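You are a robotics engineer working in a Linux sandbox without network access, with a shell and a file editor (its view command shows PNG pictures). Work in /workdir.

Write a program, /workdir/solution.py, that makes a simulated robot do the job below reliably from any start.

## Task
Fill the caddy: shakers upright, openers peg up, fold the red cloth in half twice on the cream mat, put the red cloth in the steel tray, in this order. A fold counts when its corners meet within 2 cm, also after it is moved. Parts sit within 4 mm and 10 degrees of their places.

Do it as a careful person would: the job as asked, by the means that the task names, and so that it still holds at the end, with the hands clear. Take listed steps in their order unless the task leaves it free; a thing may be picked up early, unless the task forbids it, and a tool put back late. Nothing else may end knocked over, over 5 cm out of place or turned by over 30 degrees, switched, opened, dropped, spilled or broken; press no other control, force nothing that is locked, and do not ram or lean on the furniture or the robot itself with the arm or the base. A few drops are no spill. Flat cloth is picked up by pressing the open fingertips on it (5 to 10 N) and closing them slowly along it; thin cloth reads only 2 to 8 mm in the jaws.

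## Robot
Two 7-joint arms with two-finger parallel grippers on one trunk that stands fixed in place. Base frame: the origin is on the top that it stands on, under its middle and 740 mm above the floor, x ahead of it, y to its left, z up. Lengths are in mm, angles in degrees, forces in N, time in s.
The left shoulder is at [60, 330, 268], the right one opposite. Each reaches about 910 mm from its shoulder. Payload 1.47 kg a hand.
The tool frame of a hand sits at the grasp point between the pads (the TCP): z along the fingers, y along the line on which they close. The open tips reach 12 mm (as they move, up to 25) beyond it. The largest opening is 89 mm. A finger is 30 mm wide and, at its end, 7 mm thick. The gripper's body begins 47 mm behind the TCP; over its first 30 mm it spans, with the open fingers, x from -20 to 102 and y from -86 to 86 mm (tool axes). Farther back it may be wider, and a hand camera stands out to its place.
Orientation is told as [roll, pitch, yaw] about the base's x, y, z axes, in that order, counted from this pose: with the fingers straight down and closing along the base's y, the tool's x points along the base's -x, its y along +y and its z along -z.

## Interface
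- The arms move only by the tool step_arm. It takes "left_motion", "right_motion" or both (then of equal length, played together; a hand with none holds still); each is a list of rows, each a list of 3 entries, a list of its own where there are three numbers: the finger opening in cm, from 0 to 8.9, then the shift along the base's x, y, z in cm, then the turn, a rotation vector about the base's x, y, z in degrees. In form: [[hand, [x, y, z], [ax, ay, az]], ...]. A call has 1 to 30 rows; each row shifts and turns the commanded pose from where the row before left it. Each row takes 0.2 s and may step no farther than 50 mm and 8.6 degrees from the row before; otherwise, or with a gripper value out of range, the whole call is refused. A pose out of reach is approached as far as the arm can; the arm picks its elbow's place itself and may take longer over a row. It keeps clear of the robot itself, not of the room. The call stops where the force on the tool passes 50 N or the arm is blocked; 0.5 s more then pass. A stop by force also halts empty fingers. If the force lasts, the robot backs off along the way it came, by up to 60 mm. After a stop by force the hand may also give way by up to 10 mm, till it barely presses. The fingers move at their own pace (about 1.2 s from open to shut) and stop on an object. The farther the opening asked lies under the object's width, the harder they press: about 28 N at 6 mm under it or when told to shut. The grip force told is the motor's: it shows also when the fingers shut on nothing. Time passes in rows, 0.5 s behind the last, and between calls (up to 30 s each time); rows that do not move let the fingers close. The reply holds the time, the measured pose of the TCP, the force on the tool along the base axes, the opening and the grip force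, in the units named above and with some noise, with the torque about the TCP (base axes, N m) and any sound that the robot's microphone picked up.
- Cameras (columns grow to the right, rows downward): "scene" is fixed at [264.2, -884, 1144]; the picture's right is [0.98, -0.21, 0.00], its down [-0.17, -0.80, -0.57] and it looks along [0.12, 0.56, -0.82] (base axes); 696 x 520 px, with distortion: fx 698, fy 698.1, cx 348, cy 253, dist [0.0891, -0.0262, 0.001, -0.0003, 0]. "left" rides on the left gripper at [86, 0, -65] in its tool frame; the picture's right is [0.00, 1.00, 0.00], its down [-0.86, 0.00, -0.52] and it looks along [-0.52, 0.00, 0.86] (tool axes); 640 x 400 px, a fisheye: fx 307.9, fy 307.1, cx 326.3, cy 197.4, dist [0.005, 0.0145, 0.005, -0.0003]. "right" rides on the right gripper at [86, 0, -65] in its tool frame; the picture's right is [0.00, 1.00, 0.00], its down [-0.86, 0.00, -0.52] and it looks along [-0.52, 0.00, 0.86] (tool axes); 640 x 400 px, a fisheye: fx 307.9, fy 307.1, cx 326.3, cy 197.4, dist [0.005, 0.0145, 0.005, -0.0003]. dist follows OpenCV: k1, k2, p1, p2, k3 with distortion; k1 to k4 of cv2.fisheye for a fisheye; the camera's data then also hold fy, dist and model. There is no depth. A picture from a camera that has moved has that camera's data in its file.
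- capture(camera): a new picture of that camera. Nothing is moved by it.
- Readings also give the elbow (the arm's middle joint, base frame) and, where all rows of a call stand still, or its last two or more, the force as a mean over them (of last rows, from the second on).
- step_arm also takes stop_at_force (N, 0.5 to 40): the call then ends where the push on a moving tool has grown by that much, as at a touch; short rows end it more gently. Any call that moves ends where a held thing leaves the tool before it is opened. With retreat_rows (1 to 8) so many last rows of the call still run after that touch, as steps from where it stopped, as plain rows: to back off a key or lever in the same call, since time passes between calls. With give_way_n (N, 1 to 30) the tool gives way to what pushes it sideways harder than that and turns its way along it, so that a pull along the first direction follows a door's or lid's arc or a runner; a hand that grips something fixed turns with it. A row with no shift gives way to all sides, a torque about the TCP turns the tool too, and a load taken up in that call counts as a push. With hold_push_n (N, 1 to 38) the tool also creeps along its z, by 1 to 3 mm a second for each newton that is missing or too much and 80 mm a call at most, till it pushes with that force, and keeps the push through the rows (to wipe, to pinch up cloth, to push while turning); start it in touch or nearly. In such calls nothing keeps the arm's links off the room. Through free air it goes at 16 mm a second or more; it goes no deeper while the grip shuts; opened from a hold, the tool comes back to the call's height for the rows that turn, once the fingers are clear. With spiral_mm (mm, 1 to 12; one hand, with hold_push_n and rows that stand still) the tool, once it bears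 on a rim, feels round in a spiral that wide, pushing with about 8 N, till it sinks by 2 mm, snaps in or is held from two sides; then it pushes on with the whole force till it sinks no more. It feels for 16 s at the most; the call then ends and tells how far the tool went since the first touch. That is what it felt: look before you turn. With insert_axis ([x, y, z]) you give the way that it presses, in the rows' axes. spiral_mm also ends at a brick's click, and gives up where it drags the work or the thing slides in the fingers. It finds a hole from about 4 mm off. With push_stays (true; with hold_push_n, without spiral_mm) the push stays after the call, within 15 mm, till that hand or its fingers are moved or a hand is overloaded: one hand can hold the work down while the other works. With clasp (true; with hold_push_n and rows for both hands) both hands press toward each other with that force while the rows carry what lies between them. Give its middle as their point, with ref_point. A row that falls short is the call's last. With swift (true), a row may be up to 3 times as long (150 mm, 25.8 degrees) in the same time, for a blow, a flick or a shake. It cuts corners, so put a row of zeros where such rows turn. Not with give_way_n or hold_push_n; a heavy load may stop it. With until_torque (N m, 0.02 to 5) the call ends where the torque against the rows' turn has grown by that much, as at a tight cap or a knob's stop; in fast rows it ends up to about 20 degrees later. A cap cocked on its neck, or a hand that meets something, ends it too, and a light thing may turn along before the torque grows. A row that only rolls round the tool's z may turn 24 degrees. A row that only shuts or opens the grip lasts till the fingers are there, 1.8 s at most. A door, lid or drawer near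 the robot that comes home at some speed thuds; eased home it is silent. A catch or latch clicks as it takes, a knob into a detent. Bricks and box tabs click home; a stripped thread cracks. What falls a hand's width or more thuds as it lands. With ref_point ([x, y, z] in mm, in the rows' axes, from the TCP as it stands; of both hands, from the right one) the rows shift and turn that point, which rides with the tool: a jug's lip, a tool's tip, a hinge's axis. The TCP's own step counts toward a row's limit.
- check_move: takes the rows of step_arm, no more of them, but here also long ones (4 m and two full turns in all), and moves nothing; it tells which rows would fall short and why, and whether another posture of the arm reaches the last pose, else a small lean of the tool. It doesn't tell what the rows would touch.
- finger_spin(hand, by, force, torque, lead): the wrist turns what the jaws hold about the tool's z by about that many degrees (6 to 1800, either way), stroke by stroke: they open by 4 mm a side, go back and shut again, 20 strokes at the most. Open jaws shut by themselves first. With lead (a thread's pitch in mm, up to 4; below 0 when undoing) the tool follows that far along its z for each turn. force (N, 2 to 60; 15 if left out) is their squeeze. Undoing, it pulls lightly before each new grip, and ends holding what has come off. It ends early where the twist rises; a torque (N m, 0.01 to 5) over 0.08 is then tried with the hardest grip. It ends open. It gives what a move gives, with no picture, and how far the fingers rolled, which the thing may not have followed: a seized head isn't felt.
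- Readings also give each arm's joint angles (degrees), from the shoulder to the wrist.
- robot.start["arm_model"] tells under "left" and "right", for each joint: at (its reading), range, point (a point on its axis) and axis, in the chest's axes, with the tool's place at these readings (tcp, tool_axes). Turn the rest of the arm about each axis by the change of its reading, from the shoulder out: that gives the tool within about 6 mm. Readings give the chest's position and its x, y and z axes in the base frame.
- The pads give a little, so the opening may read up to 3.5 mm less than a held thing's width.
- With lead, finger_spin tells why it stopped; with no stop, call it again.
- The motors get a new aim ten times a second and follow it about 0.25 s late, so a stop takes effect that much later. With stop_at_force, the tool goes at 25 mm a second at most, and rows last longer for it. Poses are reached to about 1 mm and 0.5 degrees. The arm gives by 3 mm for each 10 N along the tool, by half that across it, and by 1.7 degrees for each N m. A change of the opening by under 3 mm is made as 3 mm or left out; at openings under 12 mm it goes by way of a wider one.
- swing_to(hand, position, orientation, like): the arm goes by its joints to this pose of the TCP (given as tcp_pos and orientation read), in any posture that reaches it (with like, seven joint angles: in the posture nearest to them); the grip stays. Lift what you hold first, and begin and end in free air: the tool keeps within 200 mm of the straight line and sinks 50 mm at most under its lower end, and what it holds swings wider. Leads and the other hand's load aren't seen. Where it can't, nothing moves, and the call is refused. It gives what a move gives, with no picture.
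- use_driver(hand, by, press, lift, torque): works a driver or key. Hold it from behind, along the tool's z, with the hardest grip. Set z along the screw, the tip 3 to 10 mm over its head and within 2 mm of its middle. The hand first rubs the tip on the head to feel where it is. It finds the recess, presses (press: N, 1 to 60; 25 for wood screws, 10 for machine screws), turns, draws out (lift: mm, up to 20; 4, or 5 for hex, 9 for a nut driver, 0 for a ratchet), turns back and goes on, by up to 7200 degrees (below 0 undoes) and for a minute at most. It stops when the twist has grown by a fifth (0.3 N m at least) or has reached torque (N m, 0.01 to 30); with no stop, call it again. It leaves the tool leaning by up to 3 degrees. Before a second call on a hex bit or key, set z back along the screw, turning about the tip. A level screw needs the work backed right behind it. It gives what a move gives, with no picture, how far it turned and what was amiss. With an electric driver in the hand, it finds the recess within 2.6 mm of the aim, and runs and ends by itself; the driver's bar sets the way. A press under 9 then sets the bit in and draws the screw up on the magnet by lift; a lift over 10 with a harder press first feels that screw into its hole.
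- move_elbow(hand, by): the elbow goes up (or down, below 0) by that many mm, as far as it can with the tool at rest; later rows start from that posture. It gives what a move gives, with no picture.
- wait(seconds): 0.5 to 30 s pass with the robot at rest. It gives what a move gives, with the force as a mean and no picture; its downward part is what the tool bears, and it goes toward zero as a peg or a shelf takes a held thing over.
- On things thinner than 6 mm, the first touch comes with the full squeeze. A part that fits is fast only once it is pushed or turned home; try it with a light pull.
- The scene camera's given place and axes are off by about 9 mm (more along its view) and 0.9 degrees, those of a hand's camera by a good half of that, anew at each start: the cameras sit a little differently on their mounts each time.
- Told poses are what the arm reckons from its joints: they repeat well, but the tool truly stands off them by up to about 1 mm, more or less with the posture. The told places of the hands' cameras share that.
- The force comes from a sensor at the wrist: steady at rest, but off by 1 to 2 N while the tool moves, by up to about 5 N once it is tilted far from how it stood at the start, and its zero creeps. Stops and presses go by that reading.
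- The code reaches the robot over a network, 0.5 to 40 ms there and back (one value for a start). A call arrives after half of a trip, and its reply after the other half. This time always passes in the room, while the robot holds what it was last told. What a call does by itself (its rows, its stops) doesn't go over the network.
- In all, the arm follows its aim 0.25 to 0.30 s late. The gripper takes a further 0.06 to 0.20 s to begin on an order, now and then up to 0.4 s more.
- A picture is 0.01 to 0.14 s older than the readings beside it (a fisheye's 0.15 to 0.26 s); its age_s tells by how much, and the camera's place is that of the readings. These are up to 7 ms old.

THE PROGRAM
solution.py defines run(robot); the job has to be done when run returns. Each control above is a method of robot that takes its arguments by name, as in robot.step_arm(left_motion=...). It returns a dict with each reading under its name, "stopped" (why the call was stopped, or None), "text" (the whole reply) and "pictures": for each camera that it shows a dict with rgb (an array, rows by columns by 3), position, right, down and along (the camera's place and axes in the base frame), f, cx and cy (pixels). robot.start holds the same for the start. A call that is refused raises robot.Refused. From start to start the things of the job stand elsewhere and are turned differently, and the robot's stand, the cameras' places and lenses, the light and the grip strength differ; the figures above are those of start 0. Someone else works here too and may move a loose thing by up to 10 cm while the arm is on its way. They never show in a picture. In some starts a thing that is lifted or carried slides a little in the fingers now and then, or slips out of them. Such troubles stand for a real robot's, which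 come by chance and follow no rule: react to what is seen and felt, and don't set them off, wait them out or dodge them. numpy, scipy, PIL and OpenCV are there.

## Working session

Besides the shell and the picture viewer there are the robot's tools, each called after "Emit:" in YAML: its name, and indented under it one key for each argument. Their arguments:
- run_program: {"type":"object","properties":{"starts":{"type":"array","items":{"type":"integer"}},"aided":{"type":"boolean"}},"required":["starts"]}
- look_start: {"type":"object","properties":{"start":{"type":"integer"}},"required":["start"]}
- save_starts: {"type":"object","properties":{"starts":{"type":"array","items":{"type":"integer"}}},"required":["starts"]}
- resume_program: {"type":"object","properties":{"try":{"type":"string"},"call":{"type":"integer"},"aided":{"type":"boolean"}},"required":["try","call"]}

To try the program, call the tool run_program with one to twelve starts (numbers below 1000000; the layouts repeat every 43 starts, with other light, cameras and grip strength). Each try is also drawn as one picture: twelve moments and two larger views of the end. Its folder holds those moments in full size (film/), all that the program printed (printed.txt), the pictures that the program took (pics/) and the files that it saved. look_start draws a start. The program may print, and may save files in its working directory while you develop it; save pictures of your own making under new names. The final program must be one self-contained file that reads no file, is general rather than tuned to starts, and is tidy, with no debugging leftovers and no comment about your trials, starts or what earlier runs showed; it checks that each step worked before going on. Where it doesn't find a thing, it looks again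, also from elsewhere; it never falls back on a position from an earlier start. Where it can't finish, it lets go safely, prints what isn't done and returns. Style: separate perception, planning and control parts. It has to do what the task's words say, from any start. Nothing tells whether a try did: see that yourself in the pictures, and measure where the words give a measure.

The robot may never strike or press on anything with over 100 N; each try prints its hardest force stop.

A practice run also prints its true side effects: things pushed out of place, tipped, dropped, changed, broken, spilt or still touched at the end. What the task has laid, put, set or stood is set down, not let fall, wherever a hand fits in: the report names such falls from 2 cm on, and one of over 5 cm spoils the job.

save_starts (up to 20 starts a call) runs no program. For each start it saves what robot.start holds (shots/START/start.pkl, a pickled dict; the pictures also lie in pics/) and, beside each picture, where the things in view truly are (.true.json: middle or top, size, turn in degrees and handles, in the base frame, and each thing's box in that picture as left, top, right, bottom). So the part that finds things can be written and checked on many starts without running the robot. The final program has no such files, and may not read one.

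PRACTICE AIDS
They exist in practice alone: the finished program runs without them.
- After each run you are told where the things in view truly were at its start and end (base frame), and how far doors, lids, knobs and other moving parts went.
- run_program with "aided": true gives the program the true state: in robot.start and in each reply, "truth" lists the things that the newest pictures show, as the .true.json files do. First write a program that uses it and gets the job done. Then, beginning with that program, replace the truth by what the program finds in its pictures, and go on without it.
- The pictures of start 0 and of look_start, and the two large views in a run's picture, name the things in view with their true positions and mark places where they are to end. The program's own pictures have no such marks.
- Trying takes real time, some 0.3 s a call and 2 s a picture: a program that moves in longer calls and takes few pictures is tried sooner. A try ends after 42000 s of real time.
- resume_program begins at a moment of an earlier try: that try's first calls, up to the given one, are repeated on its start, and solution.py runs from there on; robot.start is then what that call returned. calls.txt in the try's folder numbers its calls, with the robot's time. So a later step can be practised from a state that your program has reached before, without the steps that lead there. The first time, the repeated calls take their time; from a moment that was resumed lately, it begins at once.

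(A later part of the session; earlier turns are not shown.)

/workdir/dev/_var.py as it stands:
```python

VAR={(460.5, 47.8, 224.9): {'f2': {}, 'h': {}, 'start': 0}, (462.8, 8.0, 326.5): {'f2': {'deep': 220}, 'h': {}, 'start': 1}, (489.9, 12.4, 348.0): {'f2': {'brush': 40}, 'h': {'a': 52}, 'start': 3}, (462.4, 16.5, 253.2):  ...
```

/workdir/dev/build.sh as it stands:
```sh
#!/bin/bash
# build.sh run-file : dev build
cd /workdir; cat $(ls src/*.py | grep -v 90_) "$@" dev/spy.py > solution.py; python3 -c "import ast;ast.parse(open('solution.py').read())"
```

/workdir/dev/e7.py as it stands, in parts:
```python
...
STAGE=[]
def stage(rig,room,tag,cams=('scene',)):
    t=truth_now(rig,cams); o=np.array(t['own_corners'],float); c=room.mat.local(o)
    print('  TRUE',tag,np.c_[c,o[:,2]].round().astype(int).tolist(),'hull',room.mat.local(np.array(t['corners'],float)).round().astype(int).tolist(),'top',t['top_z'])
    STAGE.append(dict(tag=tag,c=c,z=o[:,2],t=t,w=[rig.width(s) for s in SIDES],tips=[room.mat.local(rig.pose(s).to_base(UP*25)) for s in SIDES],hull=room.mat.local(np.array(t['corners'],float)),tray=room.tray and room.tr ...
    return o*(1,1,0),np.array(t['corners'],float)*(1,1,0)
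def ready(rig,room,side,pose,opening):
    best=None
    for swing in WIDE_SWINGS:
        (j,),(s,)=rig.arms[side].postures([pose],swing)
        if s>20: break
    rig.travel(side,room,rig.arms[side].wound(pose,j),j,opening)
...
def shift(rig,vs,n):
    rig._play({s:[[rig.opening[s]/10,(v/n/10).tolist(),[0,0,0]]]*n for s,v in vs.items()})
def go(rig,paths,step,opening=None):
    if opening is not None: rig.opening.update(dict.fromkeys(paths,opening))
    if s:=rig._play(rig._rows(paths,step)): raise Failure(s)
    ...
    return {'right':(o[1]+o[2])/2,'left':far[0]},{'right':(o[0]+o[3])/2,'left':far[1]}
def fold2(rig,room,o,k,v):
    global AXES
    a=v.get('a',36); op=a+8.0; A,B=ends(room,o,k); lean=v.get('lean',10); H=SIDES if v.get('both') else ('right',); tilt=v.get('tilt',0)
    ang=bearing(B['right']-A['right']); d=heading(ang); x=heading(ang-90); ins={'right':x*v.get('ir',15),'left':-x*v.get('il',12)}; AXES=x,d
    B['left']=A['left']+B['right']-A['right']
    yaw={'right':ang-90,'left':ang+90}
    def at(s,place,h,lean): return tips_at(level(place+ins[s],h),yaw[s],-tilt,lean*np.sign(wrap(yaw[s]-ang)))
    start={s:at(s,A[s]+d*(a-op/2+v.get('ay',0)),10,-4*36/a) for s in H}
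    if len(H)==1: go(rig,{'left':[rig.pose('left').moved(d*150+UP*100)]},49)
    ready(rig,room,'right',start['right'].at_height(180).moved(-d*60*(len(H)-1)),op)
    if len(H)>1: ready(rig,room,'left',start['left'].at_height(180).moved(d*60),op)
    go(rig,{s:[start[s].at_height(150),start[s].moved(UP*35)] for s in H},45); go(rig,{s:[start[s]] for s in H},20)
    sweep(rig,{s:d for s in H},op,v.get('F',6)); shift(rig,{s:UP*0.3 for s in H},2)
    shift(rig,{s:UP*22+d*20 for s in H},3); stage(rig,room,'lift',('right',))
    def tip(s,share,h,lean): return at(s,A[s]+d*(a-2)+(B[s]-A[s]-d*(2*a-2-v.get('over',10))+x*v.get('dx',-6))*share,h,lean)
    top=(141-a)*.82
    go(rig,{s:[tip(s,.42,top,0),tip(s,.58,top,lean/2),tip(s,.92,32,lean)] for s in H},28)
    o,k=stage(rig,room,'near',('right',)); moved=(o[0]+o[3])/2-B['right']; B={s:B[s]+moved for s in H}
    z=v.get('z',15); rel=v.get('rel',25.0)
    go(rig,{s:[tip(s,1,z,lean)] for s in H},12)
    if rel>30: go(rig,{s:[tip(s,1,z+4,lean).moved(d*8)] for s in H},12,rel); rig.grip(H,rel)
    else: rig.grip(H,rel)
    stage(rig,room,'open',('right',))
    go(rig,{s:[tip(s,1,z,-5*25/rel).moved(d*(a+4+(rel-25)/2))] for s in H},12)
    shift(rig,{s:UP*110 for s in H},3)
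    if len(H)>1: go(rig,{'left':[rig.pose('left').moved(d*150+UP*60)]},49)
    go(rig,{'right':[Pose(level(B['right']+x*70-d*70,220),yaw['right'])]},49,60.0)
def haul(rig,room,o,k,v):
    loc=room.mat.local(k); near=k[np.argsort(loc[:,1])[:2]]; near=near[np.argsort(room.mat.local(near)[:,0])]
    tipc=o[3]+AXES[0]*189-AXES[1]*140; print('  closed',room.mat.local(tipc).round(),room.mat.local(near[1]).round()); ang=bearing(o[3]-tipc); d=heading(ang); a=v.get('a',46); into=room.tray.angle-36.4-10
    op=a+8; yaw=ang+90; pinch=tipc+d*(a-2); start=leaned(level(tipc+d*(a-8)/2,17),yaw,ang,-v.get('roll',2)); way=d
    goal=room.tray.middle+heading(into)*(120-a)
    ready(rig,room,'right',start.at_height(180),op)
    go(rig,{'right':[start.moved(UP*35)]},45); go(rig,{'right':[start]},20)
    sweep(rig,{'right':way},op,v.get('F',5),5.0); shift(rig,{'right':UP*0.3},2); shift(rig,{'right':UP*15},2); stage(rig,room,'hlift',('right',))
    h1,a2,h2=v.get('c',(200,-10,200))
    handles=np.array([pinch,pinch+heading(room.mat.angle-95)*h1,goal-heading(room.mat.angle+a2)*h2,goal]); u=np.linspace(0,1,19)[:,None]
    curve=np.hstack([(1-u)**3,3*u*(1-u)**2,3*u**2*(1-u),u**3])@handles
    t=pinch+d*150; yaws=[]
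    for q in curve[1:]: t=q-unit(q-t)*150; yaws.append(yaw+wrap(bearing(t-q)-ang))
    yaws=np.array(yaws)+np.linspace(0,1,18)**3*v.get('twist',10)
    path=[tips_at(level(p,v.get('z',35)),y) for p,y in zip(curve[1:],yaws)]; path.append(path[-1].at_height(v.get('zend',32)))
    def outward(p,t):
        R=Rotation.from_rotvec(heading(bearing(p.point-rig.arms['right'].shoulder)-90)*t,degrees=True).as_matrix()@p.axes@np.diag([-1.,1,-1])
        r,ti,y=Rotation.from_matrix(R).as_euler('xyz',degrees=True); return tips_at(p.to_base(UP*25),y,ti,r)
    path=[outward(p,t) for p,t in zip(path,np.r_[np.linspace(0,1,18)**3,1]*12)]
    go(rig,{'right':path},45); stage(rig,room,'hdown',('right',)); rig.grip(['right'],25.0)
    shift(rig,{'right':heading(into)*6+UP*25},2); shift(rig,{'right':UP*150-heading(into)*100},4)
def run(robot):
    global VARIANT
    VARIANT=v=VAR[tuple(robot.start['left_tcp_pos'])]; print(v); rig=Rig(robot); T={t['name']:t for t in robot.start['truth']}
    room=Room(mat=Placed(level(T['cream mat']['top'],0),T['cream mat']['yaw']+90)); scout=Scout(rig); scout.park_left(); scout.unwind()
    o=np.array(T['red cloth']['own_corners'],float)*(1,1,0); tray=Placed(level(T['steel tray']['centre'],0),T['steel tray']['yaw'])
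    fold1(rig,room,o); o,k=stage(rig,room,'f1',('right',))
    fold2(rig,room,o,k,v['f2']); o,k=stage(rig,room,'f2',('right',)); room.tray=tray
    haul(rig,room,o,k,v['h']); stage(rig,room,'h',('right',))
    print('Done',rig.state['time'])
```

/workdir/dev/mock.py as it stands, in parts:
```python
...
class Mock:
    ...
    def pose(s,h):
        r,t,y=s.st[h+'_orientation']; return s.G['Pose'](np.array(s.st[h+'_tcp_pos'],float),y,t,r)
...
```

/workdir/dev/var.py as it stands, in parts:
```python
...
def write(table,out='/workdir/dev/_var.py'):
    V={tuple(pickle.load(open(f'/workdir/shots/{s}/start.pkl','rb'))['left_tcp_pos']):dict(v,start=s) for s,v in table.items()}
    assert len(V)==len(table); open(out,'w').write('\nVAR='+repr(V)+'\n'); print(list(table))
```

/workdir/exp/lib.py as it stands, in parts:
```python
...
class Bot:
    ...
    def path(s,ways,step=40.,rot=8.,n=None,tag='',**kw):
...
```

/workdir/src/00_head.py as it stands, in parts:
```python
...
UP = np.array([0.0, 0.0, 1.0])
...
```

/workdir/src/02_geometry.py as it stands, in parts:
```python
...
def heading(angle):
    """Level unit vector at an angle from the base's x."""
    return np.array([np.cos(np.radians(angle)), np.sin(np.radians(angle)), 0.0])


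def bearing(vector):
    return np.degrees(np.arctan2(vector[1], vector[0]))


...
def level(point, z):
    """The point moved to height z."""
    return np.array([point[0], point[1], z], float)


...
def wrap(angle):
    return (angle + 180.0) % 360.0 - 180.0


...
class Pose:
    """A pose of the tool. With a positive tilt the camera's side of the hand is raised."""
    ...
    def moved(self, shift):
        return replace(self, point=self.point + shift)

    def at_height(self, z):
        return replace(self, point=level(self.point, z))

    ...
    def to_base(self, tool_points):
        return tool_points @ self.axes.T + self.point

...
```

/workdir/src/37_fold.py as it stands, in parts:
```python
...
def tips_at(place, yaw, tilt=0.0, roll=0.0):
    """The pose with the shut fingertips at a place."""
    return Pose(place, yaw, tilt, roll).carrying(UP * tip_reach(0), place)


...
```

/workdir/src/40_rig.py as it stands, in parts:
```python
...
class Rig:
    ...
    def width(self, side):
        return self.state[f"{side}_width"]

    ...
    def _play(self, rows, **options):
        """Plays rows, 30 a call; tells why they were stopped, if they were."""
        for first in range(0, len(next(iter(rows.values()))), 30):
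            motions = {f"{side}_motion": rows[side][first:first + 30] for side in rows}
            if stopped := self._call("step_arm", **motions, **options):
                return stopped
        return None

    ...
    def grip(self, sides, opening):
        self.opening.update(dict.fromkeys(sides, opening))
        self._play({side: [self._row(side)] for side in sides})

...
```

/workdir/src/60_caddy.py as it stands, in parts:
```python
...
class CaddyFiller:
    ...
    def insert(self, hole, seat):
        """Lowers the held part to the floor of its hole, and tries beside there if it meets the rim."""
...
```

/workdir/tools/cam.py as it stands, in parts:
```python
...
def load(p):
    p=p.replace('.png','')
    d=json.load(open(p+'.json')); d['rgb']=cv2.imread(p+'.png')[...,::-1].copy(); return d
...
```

View /workdir/view/a.png

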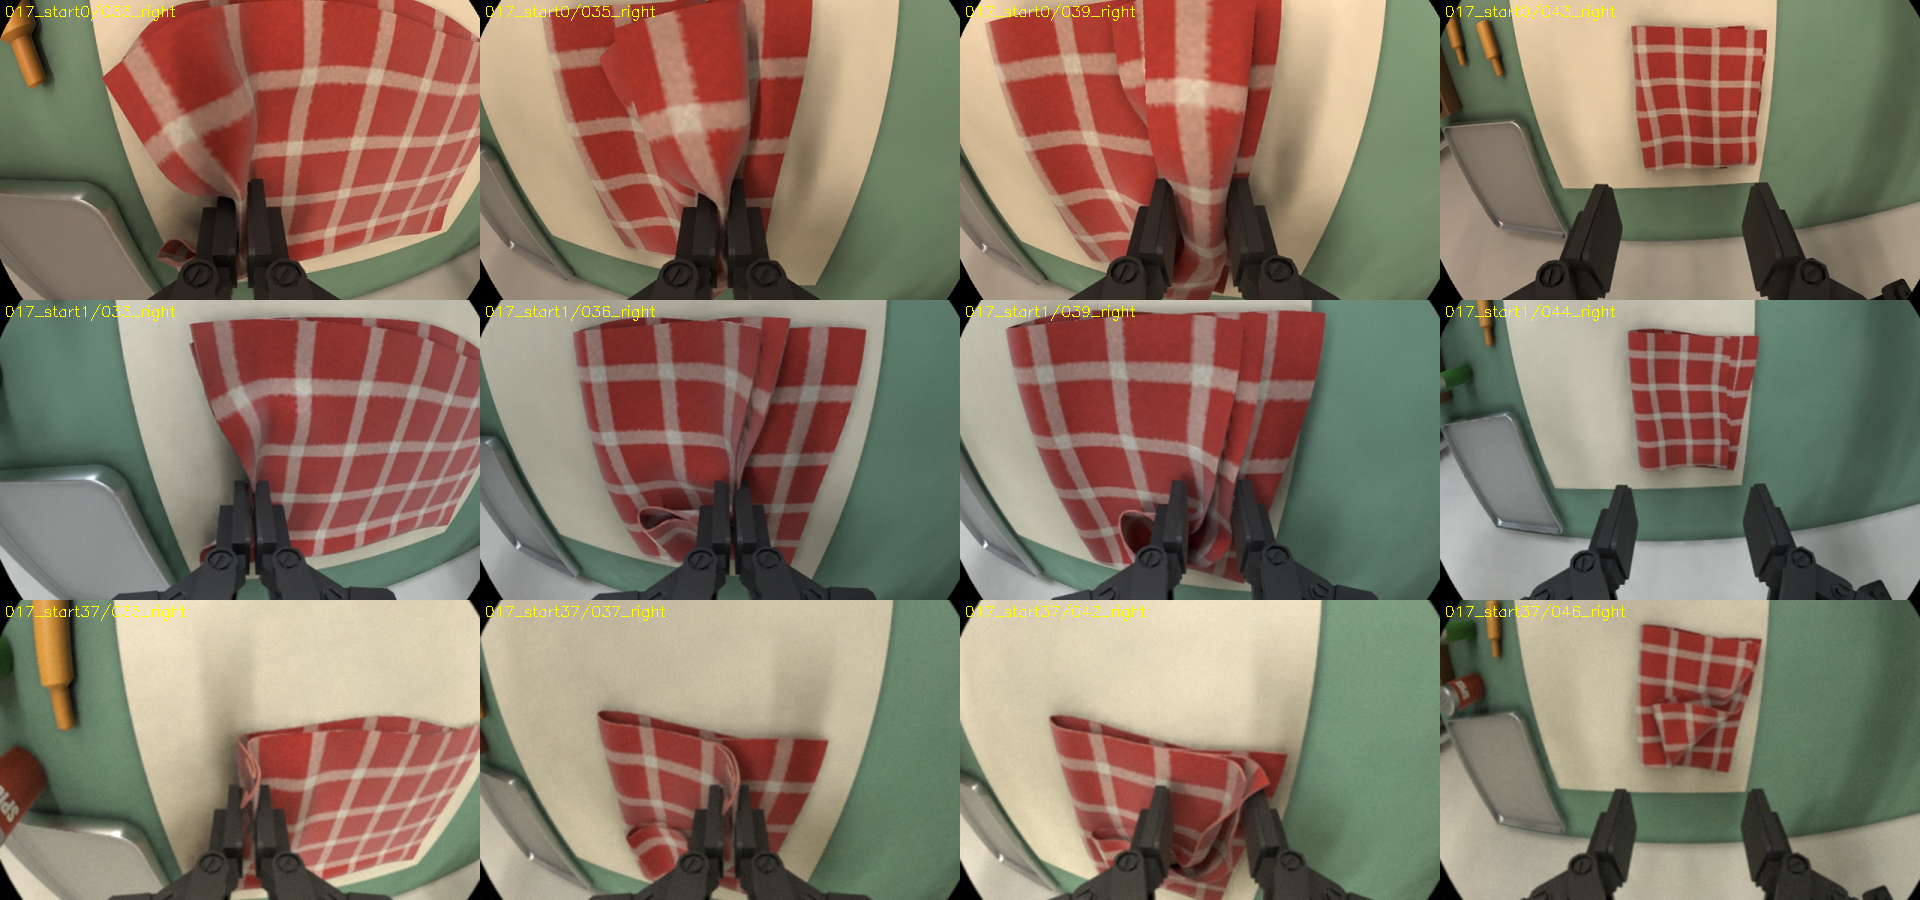

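```bash
cd /workdir; python3 - <<'E'
s=open('dev/e7.py').read()
a=s.index('def fold2('); b=s.index('def haul('); c=s.index('def run(')
new='''def grab(rig,room,v,a,tag):
    o,k=stage(rig,room,'pre'); A=(o[1]+o[2])/2; B=(o[0]+o[3])/2; ang=bearing(B-A); d=heading(ang); x=heading(ang-90); ir=v.get('ir',92); yaw=ang-90
    def at(place,h,lean): return tips_at(level(place+x*ir,h),yaw,0,lean*np.sign(wrap(yaw-ang)))
    op=a+v.get('gap',10); start=at(A+d*(a-op/2),10,-v.get('roll',4))
    if tag=='l0': ready(rig,room,'right',start.at_height(180),op)
    go(rig,{'right':[start.moved(UP*25)]},45,op); go(rig,{'right':[start]},20)
    n=int(np.ceil((op-13)/4)); rows=[[op/10,[0,0,0],[0,0,0]]]*5; s=v.get('side',1.0)
    rows+=[[(op-(op-13)*i/n)/10,(d*s*(op-13)/n/20+UP*1e-3).tolist(),[0,0,0]] for i in range(1,n+1)]+[[0.0,(d*0.2*s+UP*1e-3).tolist(),[0,0,0]]]*2
    rig.opening['right']=0.0; rig._play({'right':rows},hold_push_n=v.get('F',6)); shift(rig,{'right':UP*0.3},2)
    shift(rig,{'right':UP*27-d*3},3); o,k=stage(rig,room,tag,('right',))
    tip=level(rig.pose('right').to_base(UP*25),0); B=(o[0]+o[3])/2; p=283-((B-tip)@d+5)
    print('  GRAB',tag,'a',a,'p',round(p),'w',rig.width('right')); STAGE[-1].update(a=a,p=p)
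    return at,d,x,B,p,A
def fold2(rig,room,o,k,v):
    global AXES
    go(rig,{'left':[rig.pose('left').moved(heading(90)*150+UP*100)]},49)
    for i,a in enumerate(v['as']):
        at,d,x,B,p,A=grab(rig,room,v,a,f'l{i}')
        if i<len(v['as'])-1:
            shift(rig,{'right':-UP*20},2); rig.grip(['right'],24.0); shift(rig,{'right':UP*8-d*14},2); shift(rig,{'right':UP*25},1)
    AXES=x,d; p=float(np.clip(p,12,65)); R=141.5-p; rad=v.get('rad',1.0); lean=v.get('lean',15); over=v.get('over',4)
    def arc(angle,r,lean): return at(B-d*(141.5+r*np.cos(np.radians(angle)))+x*v.get('dx',-3)*angle/180,8+r*np.sin(np.radians(angle)),lean)
    go(rig,{'right':[arc(t,R*rad*f,lean*max(t-60,0)/70) for t,f in((35,1),(60,.97),(90,.92),(115,.9),(135,.92))]},28)
    o,k=stage(rig,room,'top',('right',)); B=(o[0]+o[3])/2
    go(rig,{'right':[at(B-d*(p+8-over)+x*v.get('dx',-3),34,lean)]},20)
    o,k=stage(rig,room,'near',('right',)); B=(o[0]+o[3])/2
    end=at(B-d*(p-over)+x*v.get('dx',-3),16,lean)
    go(rig,{'right':[end]},12); rig.grip(['right'],25.0); stage(rig,room,'open',('right',))
    go(rig,{'right':[at(B+d*8+x*v.get('dx',-3),17,-5)]},12); shift(rig,{'right':UP*110},3)
    go(rig,{'right':[Pose(level(B+x*70-d*70,220),end.yaw)]},49,60.0)
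'''
run=s[c:].replace("; room.tray=tray\n    haul(rig,room,o,k,v['h']); stage(rig,room,'h',('right',))","")
open('dev/e9.py','w').write(s[:a]+new+s[b:c]+run)
import sys; sys.path.insert(0,'dev'); from var import write
V={0:dict(roll=4,F=6,**{'as':(20,26,32)}),1:dict(roll=4,F=6,**{'as':(32,32,26)}),3:dict(roll=2,F=6,**{'as':(20,26,32)},rad=.9),8:dict(roll=6,F=6,**{'as':(20,26,32)}),
11:dict(roll=4,F=12,**{'as':(20,26,32)},ir=85),15:dict(roll=4,F=3,**{'as':(20,32,26)},ir=85),16:dict(roll=6,F=12,**{'as':(26,20,26)},rad=.9),30:dict(roll=4,F=6,side=1.6,**{'as':(26,32,26)}),
31:dict(roll=6,F=6,side=1.6,**{'as':(20,32,20)},ir=100),32:dict(roll=8,F=6,**{'as':(32,26,20)},ir=85),33:dict(roll=4,F=6,**{'as':(23,29,23)},ir=75),37:dict(roll=6,F=6,**{'as':(29,23,36)})}
write({s:dict(f2=v) for s,v in V.items()})
E
tail -8 dev/e9.py; dev/build.sh dev/_var.py dev/e9.py; python3 dev/mock.py 0 3 2>&1 | tail -5
```

```text
[0, 1, 3, 8, 11, 15, 16, 30, 31, 32, 33, 37]
def run(robot):
    global VARIANT
    VARIANT=v=VAR[tuple(robot.start['left_tcp_pos'])]; print(v); rig=Rig(robot); T={t['name']:t for t in robot.start['truth']}
    room=Room(mat=Placed(level(T['cream mat']['top'],0),T['cream mat']['yaw']+90)); scout=Scout(rig); scout.park_left(); scout.unwind()
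    o=np.array(T['red cloth']['own_corners'],float)*(1,1,0); tray=Placed(level(T['steel tray']['centre'],0),T['steel tray']['yaw'])
    fold1(rig,room,o); o,k=stage(rig,room,'f1',('right',))
    fold2(rig,room,o,k,v['f2']); o,k=stage(rig,room,'f2',('right',))
    print('Done',rig.state['time'])

0 []
Done 72.00000000000001

3 []
```

Emit:
run_program:
  starts: [0,1,3,8,11,15,16,30,31,32,33,37]
  aided: true

```text
start 0: the program ran to its end; ended at 92 s after 59 calls; force stops 0; side effects: none; picture: runs/020_start0/film.png
truly, at the start (base frame, mm): stall caddy middle [351.0, -336.0, 16.0], turned 4.0 degrees; salt shaker middle [154.0, -274.0, 37.0], turned -149.0 degrees; peg opener middle [370.0, -247.0, 9.0], turned -87.0 degrees; mint shaker middle [161.0, -161.0, 37.0], turned 70.0 degrees; peg opener middle [403.0, -177.0, 9.0], turned -82.0 degrees; spice shaker middle [289.0, -251.0, 37.0], turned -92.0 degrees; red cloth middle [421.0, 21.0, 5.0], its own corners [[228.0, 172.0, 5.0], [223.0, -110.0, 6.0], [605.0, -123.0, 5.0], [611.0, 159.0, 5.0]], 100% lying open; cream mat top [429.0, 30.0, 4.0], turned -90.0 degrees; tray top [640.0, -266.0, 4.0], turned -3.0 degrees; steel tray middle [640.0, -266.0, 10.0], turned -3.0 degrees
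truly, at the end (base frame, mm): stall caddy middle [351.0, -336.0, 16.0], turned 4.0 degrees; salt shaker middle [154.0, -274.0, 37.0], turned -149.0 degrees; peg opener middle [370.0, -247.0, 9.0], turned -87.0 degrees; mint shaker middle [161.0, -161.0, 37.0], turned 70.0 degrees; peg opener middle [403.0, -177.0, 9.0], turned -82.0 degrees; spice shaker middle [289.0, -251.0, 37.0], turned -92.0 degrees; red cloth middle [515.0, 75.0, 10.0], its own corners [[422.0, 143.0, 5.0], [427.0, 150.0, 6.0], [420.0, 121.0, 9.0], [432.0, 144.0, 5.0]], 29% lying open; cream mat top [429.0, 30.0, 4.0], turned -90.0 degrees; tray top [640.0, -266.0, 4.0], turned -3.0 degrees; steel tray middle [640.0, -266.0, 10.0], turned -3.0 degrees
Done 91.6

start 1: the program ran to its end; ended at 92 s after 59 calls; force stops 0; side effects: none; picture: runs/020_start1/film.png
truly, at the start (base frame, mm): stall caddy middle [322.0, -334.0, 16.0], turned -3.0 degrees; salt shaker middle [288.0, -253.0, 37.0], turned -118.0 degrees; peg opener middle [238.0, -163.0, 9.0], turned -92.0 degrees; mint shaker middle [418.0, -244.0, 37.0], turned 16.0 degrees; peg opener middle [349.0, -166.0, 9.0], turned -93.0 degrees; spice shaker middle [129.0, -212.0, 37.0], turned -145.0 degrees; red cloth middle [430.0, 30.0, 5.0], its own corners [[235.0, 179.0, 5.0], [233.0, -104.0, 6.0], [616.0, -113.0, 5.0], [619.0, 170.0, 5.0]], 100% lying open; cream mat top [429.0, 30.0, 4.0], turned -90.0 degrees; tray top [629.0, -257.0, 4.0], turned 0.0 degrees; steel tray middle [629.0, -257.0, 10.0], turned 0.0 degrees
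truly, at the end (base frame, mm): stall caddy middle [322.0, -334.0, 16.0], turned -3.0 degrees; salt shaker middle [288.0, -253.0, 37.0], turned -118.0 degrees; peg opener middle [238.0, -163.0, 9.0], turned -92.0 degrees; mint shaker middle [418.0, -244.0, 37.0], turned 16.0 degrees; peg opener middle [349.0, -166.0, 9.0], turned -93.0 degrees; spice shaker middle [129.0, -212.0, 37.0], turned -145.0 degrees; red cloth middle [513.0, 101.0, 10.0], its own corners [[422.0, 171.0, 7.0], [444.0, 175.0, 7.0], [434.0, 157.0, 9.0], [432.0, 169.0, 5.0]], 28% lying open; cream mat top [429.0, 30.0, 4.0], turned -90.0 degrees; tray top [629.0, -257.0, 4.0], turned 0.0 degrees; steel tray middle [629.0, -257.0, 10.0], turned 0.0 degrees
Done 91.8

start 3: the program ran to its end; ended at 95 s after 61 calls; force stops 0; side effects: none; picture: runs/020_start3/film.png
truly, at the start (base frame, mm): stall caddy middle [332.0, -344.0, 16.0], turned 3.0 degrees; salt shaker middle [126.0, -203.0, 37.0], turned -54.0 degrees; peg opener middle [261.0, -190.0, 9.0], turned -82.0 degrees; mint shaker middle [296.0, -244.0, 37.0], turned -131.0 degrees; peg opener middle [383.0, -172.0, 9.0], turned -97.0 degrees; spice shaker middle [426.0, -235.0, 37.0], turned -107.0 degrees; red cloth middle [430.0, 30.0, 5.0], its own corners [[235.0, 179.0, 5.0], [233.0, -104.0, 6.0], [616.0, -113.0, 5.0], [619.0, 170.0, 5.0]], 100% lying open; cream mat top [429.0, 30.0, 4.0], turned -90.0 degrees; tray top [629.0, -257.0, 4.0], turned 0.0 degrees; steel tray middle [629.0, -257.0, 10.0], turned 0.0 degrees
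truly, at the end (base frame, mm): stall caddy middle [332.0, -344.0, 16.0], turned 3.0 degrees; salt shaker middle [126.0, -203.0, 37.0], turned -54.0 degrees; peg opener middle [261.0, -190.0, 9.0], turned -82.0 degrees; mint shaker middle [296.0, -244.0, 37.0], turned -131.0 degrees; peg opener middle [383.0, -172.0, 9.0], turned -97.0 degrees; spice shaker middle [426.0, -235.0, 37.0], turned -107.0 degrees; red cloth middle [504.0, 65.0, 10.0], its own corners [[419.0, 151.0, 6.0], [528.0, 88.0, 13.0], [375.0, -20.0, 5.0], [430.0, 152.0, 5.0]], 34% lying open; cream mat top [429.0, 30.0, 4.0], turned -90.0 degrees; tray top [629.0, -257.0, 4.0], turned 0.0 degrees; steel tray middle [629.0, -257.0, 10.0], turned 0.0 degrees
Done 95.2

start 8: the program ran to its end; ended at 92 s after 59 calls; force stops 0; side effects: none; picture: runs/020_start8/film.png
truly, at the start (base frame, mm): stall caddy middle [325.0, -348.0, 16.0], turned 0.0 degrees; salt shaker middle [176.0, -164.0, 37.0], turned -62.0 degrees; peg opener middle [325.0, -231.0, 9.0], turned -115.0 degrees; mint shaker middle [242.0, -257.0, 37.0], turned -93.0 degrees; peg opener middle [389.0, -169.0, 9.0], turned -86.0 degrees; spice shaker middle [445.0, -232.0, 37.0], turned 64.0 degrees; red cloth middle [430.0, 30.0, 5.0], its own corners [[235.0, 179.0, 5.0], [233.0, -104.0, 6.0], [616.0, -113.0, 5.0], [619.0, 170.0, 5.0]], 100% lying open; cream mat top [429.0, 30.0, 4.0], turned -90.0 degrees; tray top [644.0, -270.0, 4.0], turned -3.0 degrees; steel tray middle [644.0, -270.0, 10.0], turned -3.0 degrees
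truly, at the end (base frame, mm): stall caddy middle [325.0, -348.0, 16.0], turned 0.0 degrees; salt shaker middle [176.0, -164.0, 37.0], turned -62.0 degrees; peg opener middle [325.0, -231.0, 9.0], turned -115.0 degrees; mint shaker middle [242.0, -257.0, 37.0], turned -93.0 degrees; peg opener middle [389.0, -169.0, 9.0], turned -86.0 degrees; spice shaker middle [445.0, -232.0, 37.0], turned 64.0 degrees; red cloth middle [509.0, 76.0, 10.0], its own corners [[418.0, 144.0, 5.0], [416.0, 148.0, 6.0], [422.0, 129.0, 11.0], [430.0, 148.0, 5.0]], 27% lying open; cream mat top [429.0, 30.0, 4.0], turned -90.0 degrees; tray top [644.0, -270.0, 4.0], turned -3.0 degrees; steel tray middle [644.0, -270.0, 10.0], turned -3.0 degrees
Done 92.4

start 11: the program ran to its end; ended at 95 s after 61 calls; force stops 0; side effects: none; picture: runs/020_start11/film.png
truly, at the start (base frame, mm): stall caddy middle [346.0, -347.0, 16.0], turned -1.0 degrees; salt shaker middle [112.0, -132.0, 37.0], turned 43.0 degrees; peg opener middle [216.0, -171.0, 9.0], turned -84.0 degrees; mint shaker middle [353.0, -216.0, 37.0], turned -93.0 degrees; peg opener middle [436.0, -174.0, 9.0], turned -84.0 degrees; spice shaker middle [263.0, -236.0, 37.0], turned -41.0 degrees; red cloth middle [420.0, 36.0, 5.0], its own corners [[220.0, 178.0, 5.0], [228.0, -104.0, 6.0], [611.0, -100.0, 5.0], [603.0, 182.0, 5.0]], 100% lying open; cream mat top [429.0, 30.0, 4.0], turned -90.0 degrees; tray top [632.0, -269.0, 4.0], turned -1.0 degrees; steel tray middle [632.0, -269.0, 10.0], turned -1.0 degrees
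truly, at the end (base frame, mm): stall caddy middle [346.0, -347.0, 16.0], turned -1.0 degrees; salt shaker middle [112.0, -132.0, 37.0], turned 43.0 degrees; peg opener middle [216.0, -171.0, 9.0], turned -84.0 degrees; mint shaker middle [353.0, -216.0, 37.0], turned -93.0 degrees; peg opener middle [436.0, -174.0, 9.0], turned -84.0 degrees; spice shaker middle [263.0, -236.0, 37.0], turned -41.0 degrees; red cloth middle [499.0, 82.0, 9.0], its own corners [[416.0, 164.0, 6.0], [476.0, 113.0, 8.0], [373.0, 1.0, 5.0], [427.0, 164.0, 5.0]], 34% lying open; cream mat top [429.0, 30.0, 4.0], turned -90.0 degrees; tray top [632.0, -269.0, 4.0], turned -1.0 degrees; steel tray middle [632.0, -269.0, 10.0], turned -1.0 degrees
Done 95.4

start 15: the program ran to its end; ended at 96 s after 60 calls; force stops 0; side effects: none; picture: runs/020_start15/film.png
truly, at the start (base frame, mm): stall caddy middle [318.0, -345.0, 16.0], turned -2.0 degrees; salt shaker middle [153.0, -249.0, 37.0], turned 119.0 degrees; peg opener middle [291.0, -239.0, 9.0], turned -66.0 degrees; mint shaker middle [165.0, -134.0, 37.0], turned -78.0 degrees; peg opener middle [376.0, -167.0, 9.0], turned -87.0 degrees; spice shaker middle [403.0, -232.0, 37.0], turned -115.0 degrees; red cloth middle [423.0, 33.0, 5.0], its own corners [[221.0, 172.0, 5.0], [233.0, -110.0, 6.0], [616.0, -100.0, 5.0], [604.0, 182.0, 5.0]], 100% lying open; cream mat top [429.0, 30.0, 4.0], turned -90.0 degrees; tray top [637.0, -264.0, 4.0], turned -1.0 degrees; steel tray middle [637.0, -264.0, 10.0], turned -1.0 degrees
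truly, at the end (base frame, mm): stall caddy middle [318.0, -345.0, 16.0], turned -2.0 degrees; salt shaker middle [153.0, -249.0, 37.0], turned 119.0 degrees; peg opener middle [291.0, -239.0, 9.0], turned -66.0 degrees; mint shaker middle [165.0, -134.0, 37.0], turned -78.0 degrees; peg opener middle [376.0, -167.0, 9.0], turned -87.0 degrees; spice shaker middle [403.0, -232.0, 37.0], turned -115.0 degrees; red cloth middle [505.0, 82.0, 10.0], its own corners [[416.0, 145.0, 7.0], [409.0, 157.0, 5.0], [414.0, 140.0, 11.0], [426.0, 143.0, 5.0]], 27% lying open; cream mat top [429.0, 30.0, 4.0], turned -90.0 degrees; tray top [637.0, -264.0, 4.0], turned -1.0 degrees; steel tray middle [637.0, -264.0, 10.0], turned -1.0 degrees
Done 96.3

start 16: the program ran to its end; ended at 95 s after 59 calls; force stops 0; side effects: none; picture: runs/020_start16/film.png
truly, at the start (base frame, mm): stall caddy middle [334.0, -333.0, 16.0], turned 5.0 degrees; salt shaker middle [247.0, -253.0, 37.0], turned 14.0 degrees; peg opener middle [212.0, -174.0, 9.0], turned -118.0 degrees; mint shaker middle [82.0, -167.0, 37.0], turned -36.0 degrees; peg opener middle [406.0, -193.0, 9.0], turned -89.0 degrees; spice shaker middle [326.0, -237.0, 37.0], turned -90.0 degrees; red cloth middle [446.0, 32.0, 5.0], its own corners [[251.0, 180.0, 5.0], [250.0, -103.0, 6.0], [633.0, -110.0, 5.0], [634.0, 173.0, 5.0]], 100% lying open; cream mat top [429.0, 30.0, 4.0], turned -90.0 degrees; tray top [633.0, -263.0, 4.0], turned 1.0 degrees; steel tray middle [633.0, -263.0, 10.0], turned 1.0 degrees
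truly, at the end (base frame, mm): stall caddy middle [334.0, -333.0, 16.0], turned 5.0 degrees; salt shaker middle [247.0, -253.0, 37.0], turned 14.0 degrees; peg opener middle [212.0, -174.0, 9.0], turned -118.0 degrees; mint shaker middle [82.0, -167.0, 37.0], turned -36.0 degrees; peg opener middle [406.0, -193.0, 9.0], turned -89.0 degrees; spice shaker middle [326.0, -237.0, 37.0], turned -90.0 degrees; red cloth middle [519.0, 78.0, 9.0], its own corners [[424.0, 150.0, 7.0], [429.0, 150.0, 8.0], [436.0, 138.0, 10.0], [434.0, 147.0, 5.0]], 28% lying open; cream mat top [429.0, 30.0, 4.0], turned -90.0 degrees; tray top [633.0, -263.0, 4.0], turned 1.0 degrees; steel tray middle [633.0, -263.0, 10.0], turned 1.0 degrees
Done 95.2

start 30: the program ran to its end; ended at 94 s after 59 calls; force stops 0; side effects: none; picture: runs/020_start30/film.png
truly, at the start (base frame, mm): stall caddy middle [347.0, -318.0, 16.0], turned 1.0 degrees; salt shaker middle [154.0, -177.0, 37.0], turned 41.0 degrees; peg opener middle [273.0, -243.0, 9.0], turned -86.0 degrees; mint shaker middle [180.0, -328.0, 37.0], turned -4.0 degrees; peg opener middle [345.0, -197.0, 9.0], turned -91.0 degrees; spice shaker middle [444.0, -235.0, 37.0], turned -106.0 degrees; red cloth middle [417.0, 32.0, 5.0], its own corners [[223.0, 182.0, 5.0], [219.0, -100.0, 6.0], [602.0, -112.0, 5.0], [606.0, 171.0, 5.0]], 100% lying open; cream mat top [429.0, 30.0, 4.0], turned -90.0 degrees; tray top [629.0, -267.0, 4.0], turned -1.0 degrees; steel tray middle [629.0, -267.0, 10.0], turned -1.0 degrees
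truly, at the end (base frame, mm): stall caddy middle [347.0, -318.0, 16.0], turned 1.0 degrees; salt shaker middle [154.0, -177.0, 37.0], turned 41.0 degrees; peg opener middle [273.0, -243.0, 9.0], turned -86.0 degrees; mint shaker middle [180.0, -328.0, 37.0], turned -4.0 degrees; peg opener middle [345.0, -197.0, 9.0], turned -91.0 degrees; spice shaker middle [444.0, -235.0, 37.0], turned -106.0 degrees; red cloth middle [505.0, 108.0, 10.0], its own corners [[419.0, 189.0, 6.0], [530.0, 127.0, 9.0], [376.0, 32.0, 5.0], [430.0, 191.0, 5.0]], 34% lying open; cream mat top [429.0, 30.0, 4.0], turned -90.0 degrees; tray top [629.0, -267.0, 4.0], turned -1.0 degrees
Done 94.1

start 31: the program ran to its end; ended at 81 s after 45 calls; force stops 1, the hardest at 64 N; side effects: none; picture: runs/020_start31/film.png
truly, at the start (base frame, mm): stall caddy middle [339.0, -325.0, 16.0], turned 0.0 degrees; salt shaker middle [258.0, -244.0, 37.0], turned -84.0 degrees; peg opener middle [343.0, -259.0, 9.0], turned -91.0 degrees; mint shaker middle [158.0, -207.0, 37.0], turned -11.0 degrees; peg opener middle [386.0, -171.0, 9.0], turned -84.0 degrees; spice shaker middle [436.0, -231.0, 37.0], turned -78.0 degrees; red cloth middle [414.0, 28.0, 5.0], its own corners [[219.0, 176.0, 5.0], [218.0, -107.0, 6.0], [601.0, -114.0, 5.0], [602.0, 169.0, 5.0]], 100% lying open; cream mat top [429.0, 30.0, 4.0], turned -90.0 degrees; tray top [629.0, -266.0, 4.0], turned -3.0 degrees; steel tray middle [629.0, -266.0, 10.0], turned -3.0 degrees
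truly, at the end (base frame, mm): stall caddy middle [339.0, -325.0, 16.0], turned 0.0 degrees; salt shaker middle [258.0, -244.0, 37.0], turned -84.0 degrees; peg opener middle [343.0, -259.0, 9.0], turned -91.0 degrees; mint shaker middle [158.0, -207.0, 37.0], turned -11.0 degrees; peg opener middle [386.0, -171.0, 9.0], turned -84.0 degrees; spice shaker middle [436.0, -231.0, 37.0], turned -78.0 degrees; red cloth middle [511.0, 5.0, 6.0], its own corners [[417.0, 152.0, 7.0], [415.0, -130.0, 8.0], [419.0, -132.0, 5.0], [427.0, 150.0, 5.0]], 52% lying open; cream mat top [429.0, 30.0, 4.0], turned -90.0 degrees; tray top [629.0, -266.0, 4.0], turned -3.0 degrees; steel tray middle [629.0, -266.0, 10.0], turned -3.0 degrees
!! <run_path>.Failure: stopped in row 2 (right hand): the force on the tool passed its limit at 64 N (the readings are from after the stop); the commanded pose is now the measured one

start 32: the program ran to its end; ended at 94 s after 61 calls; force stops 0; side effects: none; picture: runs/020_start32/film.png
truly, at the start (base frame, mm): stall caddy middle [339.0, -337.0, 16.0], turned -2.0 degrees; salt shaker middle [76.0, -196.0, 37.0], turned 177.0 degrees; peg opener middle [242.0, -204.0, 9.0], turned -100.0 degrees; mint shaker middle [328.0, -227.0, 37.0], turned 170.0 degrees; peg opener middle [426.0, -171.0, 9.0], turned -81.0 degrees; spice shaker middle [422.0, -253.0, 37.0], turned -102.0 degrees; red cloth middle [431.0, 23.0, 5.0], its own corners [[235.0, 169.0, 5.0], [236.0, -113.0, 6.0], [619.0, -117.0, 5.0], [618.0, 165.0, 5.0]], 100% lying open; cream mat top [429.0, 30.0, 4.0], turned -90.0 degrees; tray top [641.0, -258.0, 4.0], turned 3.0 degrees; steel tray middle [641.0, -258.0, 10.0], turned 3.0 degrees
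truly, at the end (base frame, mm): stall caddy middle [339.0, -337.0, 16.0], turned -2.0 degrees; salt shaker middle [76.0, -196.0, 37.0], turned 177.0 degrees; peg opener middle [242.0, -204.0, 9.0], turned -100.0 degrees; mint shaker middle [328.0, -227.0, 37.0], turned 170.0 degrees; peg opener middle [426.0, -171.0, 9.0], turned -81.0 degrees; spice shaker middle [422.0, -253.0, 37.0], turned -102.0 degrees; red cloth middle [503.0, 104.0, 10.0], its own corners [[431.0, 183.0, 7.0], [429.0, 200.0, 2.0], [437.0, 190.0, 10.0], [439.0, 178.0, 5.0]], 28% lying open; cream mat top [429.0, 30.0, 4.0], turned -90.0 degrees; tray top [641.0, -258.0, 4.0], turned 3.0 degrees; steel tray middle [641.0, -258.0, 10.0], turned 3.0 degrees
Done 94.4

start 33: the program ran to its end; ended at 99 s after 60 calls; force stops 0; side effects: none; picture: runs/020_start33/film.png
truly, at the start (base frame, mm): stall caddy middle [290.0, -341.0, 16.0], turned 3.0 degrees; salt shaker middle [191.0, -239.0, 37.0], turned -166.0 degrees; peg opener middle [236.0, -174.0, 9.0], turned -107.0 degrees; mint shaker middle [323.0, -223.0, 37.0], turned -116.0 degrees; peg opener middle [367.0, -170.0, 9.0], turned -95.0 degrees; spice shaker middle [412.0, -252.0, 37.0], turned 20.0 degrees; red cloth middle [430.0, 30.0, 5.0], its own corners [[235.0, 179.0, 5.0], [233.0, -104.0, 6.0], [616.0, -113.0, 5.0], [619.0, 170.0, 5.0]], 100% lying open; cream mat top [429.0, 30.0, 4.0], turned -90.0 degrees; tray top [630.0, -265.0, 4.0], turned 4.0 degrees; steel tray middle [630.0, -265.0, 10.0], turned 4.0 degrees
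truly, at the end (base frame, mm): stall caddy middle [290.0, -341.0, 16.0], turned 3.0 degrees; salt shaker middle [191.0, -239.0, 37.0], turned -166.0 degrees; peg opener middle [236.0, -174.0, 9.0], turned -107.0 degrees; mint shaker middle [323.0, -223.0, 37.0], turned -116.0 degrees; peg opener middle [367.0, -170.0, 9.0], turned -95.0 degrees; spice shaker middle [412.0, -252.0, 37.0], turned 20.0 degrees; red cloth middle [498.0, 64.0, 10.0], its own corners [[414.0, 153.0, 6.0], [418.0, 163.0, 5.0], [385.0, -61.0, 6.0], [428.0, 156.0, 5.0]], 36% lying open; cream mat top [429.0, 30.0, 4.0], turned -90.0 degrees; tray top [630.0, -265.0, 4.0], turned 4.0 degrees; steel tray middle [630.0, -265.0, 10.0], turned 4.0 degrees
Done 98.8

start 37: the program ran to its end; ended at 95 s after 60 calls; force stops 0; side effects: none; picture: runs/020_start37/film.png
truly, at the start (base frame, mm): stall caddy middle [310.0, -337.0, 16.0], turned 0.0 degrees; salt shaker middle [273.0, -241.0, 37.0], turned 83.0 degrees; peg opener middle [234.0, -180.0, 9.0], turned -99.0 degrees; mint shaker middle [353.0, -231.0, 37.0], turned 21.0 degrees; peg opener middle [367.0, -173.0, 9.0], turned -97.0 degrees; spice shaker middle [445.0, -250.0, 37.0], turned -160.0 degrees; red cloth middle [416.0, 29.0, 5.0], its own corners [[217.0, 172.0, 5.0], [223.0, -110.0, 6.0], [606.0, -108.0, 5.0], [600.0, 174.0, 5.0]], 100% lying open; cream mat top [429.0, 30.0, 4.0], turned -90.0 degrees; tray top [629.0, -257.0, 4.0], turned 0.0 degrees; steel tray middle [629.0, -257.0, 10.0], turned 0.0 degrees
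truly, at the end (base frame, mm): stall caddy middle [310.0, -337.0, 16.0], turned 0.0 degrees; salt shaker middle [273.0, -241.0, 37.0], turned 83.0 degrees; peg opener middle [234.0, -180.0, 9.0], turned -99.0 degrees; mint shaker middle [353.0, -231.0, 37.0], turned 21.0 degrees; peg opener middle [367.0, -173.0, 9.0], turned -97.0 degrees; spice shaker middle [445.0, -250.0, 37.0], turned -160.0 degrees; red cloth middle [512.0, 103.0, 10.0], its own corners [[417.0, 171.0, 7.0], [428.0, 176.0, 8.0], [428.0, 169.0, 10.0], [427.0, 168.0, 5.0]], 25% lying open; cream mat top [429.0, 30.0, 4.0], turned -90.0 degrees; tray top [629.0, -257.0, 4.0], turned 0.0 degrees; steel tray middle [629.0, -257.0, 10.0], turned 0.0 degrees
Done 95.4
```

```bash
cd /workdir; cat > tools/gr.py <<'E'
import sys,glob,pickle,numpy as np
for run in sorted(glob.glob(f'runs/{sys.argv[1]}_start*'),key=lambda r:int(r.split('start')[1])):
    D=pickle.load(open(run+'/stages.pkl','rb')); print(run[9:],D['v']['f2']); prev=None
    for s in D['S']:
        c=np.c_[s['c'],s['z']]; t=s['tips'][0]; rel=(c-[*t,0]).round().astype(int)
        if s['tag']=='pre': prev=s
        elif 'p' in s: print(f"   {s['tag']} a{s['a']} p{s['p']:.0f} w{s['w'][0]} c1{rel[1]} c2{rel[2]} pre12{(prev['c'][1]-prev['c'][2]).round()} slide{(s['c'][3]-prev['c'][3]).round()}")
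        elif s['tag'] in('top','near') and len(sys.argv)>2: print(f"   {s['tag']} c1{rel[1]} c2{rel[2]} c3{rel[3]}")
        elif s['tag']=='f2': print('   f2',(c-[*c[3,:2],0]).round().astype(int).tolist())
E
python3 tools/gr.py 020 1
```

```text
start0 {'roll': 4, 'F': 6, 'as': (20, 26, 32)}
   l0 a20 p16 w2.1 c1[-74 -17   7] c2[-89 -16   5] pre12[-3.  2.] slide[ 0. -5.]
   l1 a26 p19 w2.1 c1[-81 -21   7] c2[-95 -18   5] pre12[ 4. -1.] slide[1. 0.]
   l2 a32 p30 w2.1 c1[-85 -23  29] c2[-85 -23  27] pre12[ 4. -2.] slide[ 4. -5.]
   top c1[-89  34  71] c2[-88  -2  79] c3[-85  66   5]
   near c1[-68  47  10] c2[-89   9  32] c3[-83  37   5]
   f2 [[-10, -1, 5], [-5, 6, 6], [-12, -23, 9], [0, 0, 5]]
start1 {'roll': 4, 'F': 6, 'as': (32, 32, 26)}
   l0 a32 p18 w2.7 c1[-92  -8  44] c2[-86 -10  43] pre12[-2.  2.] slide[2. 6.]
   l1 a32 p24 w2.3 c1[-80 -22  23] c2[-83 -22  21] pre12[-5.  1.] slide[ 1. -1.]
   l2 a26 p18 w2.7 c1[-95 -19   9] c2[-89 -19   5] pre12[-6.  0.] slide[0. 0.]
   top c1[-56  55  40] c2[-61  32  40] c3[-85  59   5]
   near c1[-68  29   8] c2[-70   7  11] c3[-83  24   5]
   f2 [[-10, 2, 7], [12, 6, 7], [2, -12, 9], [0, 0, 5]]
start3 {'roll': 2, 'F': 6, 'as': (20, 26, 32), 'rad': 0.9}
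   l0 a20 p15 w2.0 c1[-75 -16   7] c2[-96 -16   5] pre12[-4.  2.] slide[ 0. -4.]
   l1 a26 p17 w2.4 c1[-79 -18   7] c2[-95 -17   5] pre12[6. 0.] slide[0. 0.]
   l2 a32 p31 w2.0 c1[-85 -29  23] c2[-91 -31   5] pre12[ 5. -1.] slide[ 0. -7.]
   top c1[ 15 -51  54] c2[-113 -159   16] c3[-82  79   5]
   near c1[ 18 -49  19] c2[-124 -181    7] c3[-83  38   5]
   f2 [[-11, -1, 6], [98, -64, 13], [-55, -172, 5], [0, 0, 5]]
start8 {'roll': 6, 'F': 6, 'as': (20, 26, 32)}
   l0 a20 p16 w2.0 c1[-88 -16  15] c2[-88 -18   5] pre12[-4.  3.] slide[-1. -6.]
   l1 a26 p18 w2.9 c1[-89 -20  12] c2[-86 -20   9] pre12[-3.  1.] slide[4. 0.]
   l2 a32 p30 w2.3 c1[-86 -30  32] c2[-82 -26  27] pre12[-7.  1.] slide[-1. -4.]
   top c1[-78 -39  65] c2[-70 -46  75] c3[-83  72   5]
   near c1[-88 -23  43] c2[-81 -27  44] c3[-81  38   5]
   f2 [[-12, -4, 5], [-14, 0, 6], [-8, -19, 11], [0, 0, 5]]
start11 {'roll': 4, 'F': 12, 'as': (20, 26, 32), 'ir': 85}
   l0 a20 p14 w1.9 c1[-73 -18   9] c2[-84 -18   5] pre12[-2.  3.] slide[ 0. -2.]
   l1 a26 p15 w1.9 c1[-75 -21  13] c2[-88 -19   5] pre12[4. 0.] slide[1. 2.]
   l2 a32 p23 w1.9 c1[-79 -28  11] c2[-86 -24   5] pre12[ 5. -2.] slide[2. 1.]
   top c1[-10 -46  46] c2[-112 -159    9] c3[-79  65   5]
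   near c1[-27 -58  10] c2[-112 -187    8] c3[-77  27   5]
   f2 [[-11, 0, 6], [49, -51, 8], [-54, -163, 5], [0, 0, 5]]
start15 {'roll': 4, 'F': 3, 'as': (20, 32, 26), 'ir': 85}
   l0 a20 p15 w2.0 c1[-84 -14  36] c2[-80 -20   5] pre12[-5.  3.] slide[-1. -6.]
   l1 a32 p33 w2.7 c1[-73 -38  15] c2[-71 -36  12] pre12[-6.  0.] slide[ 2. -9.]
   l2 a26 p18 w3.1 c1[-87 -25  24] c2[-84 -23  23] pre12[-4. -2.] slide[0. 0.]
   top c1[-88  28  88] c2[-82  16  78] c3[-81  50   5]
   near c1[-86  31  27] c2[-81  16  24] c3[-80  18   5]
   f2 [[-10, 2, 7], [-17, 14, 5], [-12, -3, 11], [0, 0, 5]]
start16 {'roll': 6, 'F': 12, 'as': (26, 20, 26), 'rad': 0.9}
   l0 a26 p19 w2.9 c1[-78 -21   5] c2[-61 -19   5] pre12[-2.  2.] slide[ 1. -4.]
   l1 a20 p17 w2.9 c1[-95 -19  21] c2[-84 -23   5] pre12[-15.   1.] slide[ 3. -4.]
   l2 a26 p29 w2.9 c1[-91 -29  27] c2[-78 -32  15] pre12[-12.   2.] slide[  2. -13.]
   top c1[-70  45  44] c2[-74  23  46] c3[-85  74   5]
   near c1[-85  31  15] c2[-82  16  15] c3[-84  31   5]
   f2 [[-10, 3, 7], [-5, 3, 8], [2, -9, 10], [0, 0, 5]]
start30 {'roll': 4, 'F': 6, 'side': 1.6, 'as': (26, 32, 26)}
   l0 a26 p15 w2.0 c1[-58 -12   7] c2[-94 -13   5] pre12[-2.  3.] slide[ 1. 13.]
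   l1 a32 p26 w3.6 c1[-79 -27  23] c2[-95 -24  17] pre12[19. -3.] slide[3. 8.]
   l2 a26 p27 w2.0 c1[-86 -28   7] c2[-101  -24    5] pre12[11. -5.] slide[0. 1.]
   top c1[  8 -25  42] c2[-124 -148    7] c3[-82  70   5]
   near c1[  9 -49  12] c2[-134 -171    5] c3[-83  33   5]
   f2 [[-11, -2, 6], [100, -64, 9], [-54, -159, 5], [0, 0, 5]]
start31 {'roll': 6, 'F': 6, 'side': 1.6, 'as': (20, 32, 20), 'ir': 100}
   l0 a20 p16 w1.9 c1[-95 -16  26] c2[-95 -16  24] pre12[-3.  2.] slide[-2.  2.]
   l1 a32 p43 w0.0 c1[-97  20  25] c2[-99 -47   5] pre12[-5.  2.] slide[  2. -12.]
start32 {'roll': 8, 'F': 6, 'as': (32, 26, 20), 'ir': 85}
   l0 a32 p19 w2.8 c1[-85 -12  40] c2[-82 -13  36] pre12[-3.  3.] slide[-2.  4.]
   l1 a26 p15 w2.3 c1[-86 -12  32] c2[-79 -15  27] pre12[-5.  3.] slide[0. 3.]
   l2 a20 p17 w2.8 c1[-67 -18   5] c2[-60 -17   5] pre12[-8.  3.] slide[-1. -6.]
   top c1[-26 -53  68] c2[-20 -47  64] c3[-77  56   5]
   near c1[-62 -38  52] c2[-57 -36  49] c3[-78  20   5]
   f2 [[-8, 5, 7], [-10, 22, 2], [-2, 12, 10], [0, 0, 5]]
start33 {'roll': 4, 'F': 6, 'as': (23, 29, 23), 'ir': 75}
   l0 a23 p15 w2.0 c1[-64 -18  10] c2[-72 -17   5] pre12[-6.  4.] slide[ 0. -1.]
   l1 a29 p20 w2.0 c1[-64 -22  20] c2[-74 -22   5] pre12[0. 1.] slide[1. 2.]
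   l2 a23 p20 w2.4 c1[-66 -25  22] c2[-77 -22   5] pre12[ 3. -3.] slide[-2. -3.]
   top c1[-63  38  82] c2[ -97 -181   16] c3[-66  64   5]
   near c1[-70  27  28] c2[-104 -201    6] c3[-65  26   5]
   f2 [[-14, -3, 6], [-10, 7, 5], [-43, -217, 6], [0, 0, 5]]
start37 {'roll': 6, 'F': 6, 'as': (29, 23, 36)}
   l0 a29 p7 w0.0 c1[-94 -10   8] c2[-89 -13   5] pre12[-4.  3.] slide[ 1. 12.]
   l1 a23 p16 w2.8 c1[-91 -16  24] c2[-86 -18  16] pre12[-5.  3.] slide[ 0. -3.]
   l2 a36 p27 w3.2 c1[-86 -24  33] c2[-80 -30  24] pre12[-6.  3.] slide[-1. -1.]
   top c1[-53  54  58] c2[-77  30  79] c3[-85  66   5]
   near c1[-78  35  20] c2[-81  23  30] c3[-85  29   5]
   f2 [[-10, 3, 7], [1, 8, 8], [1, 1, 10], [0, 0, 5]]
```

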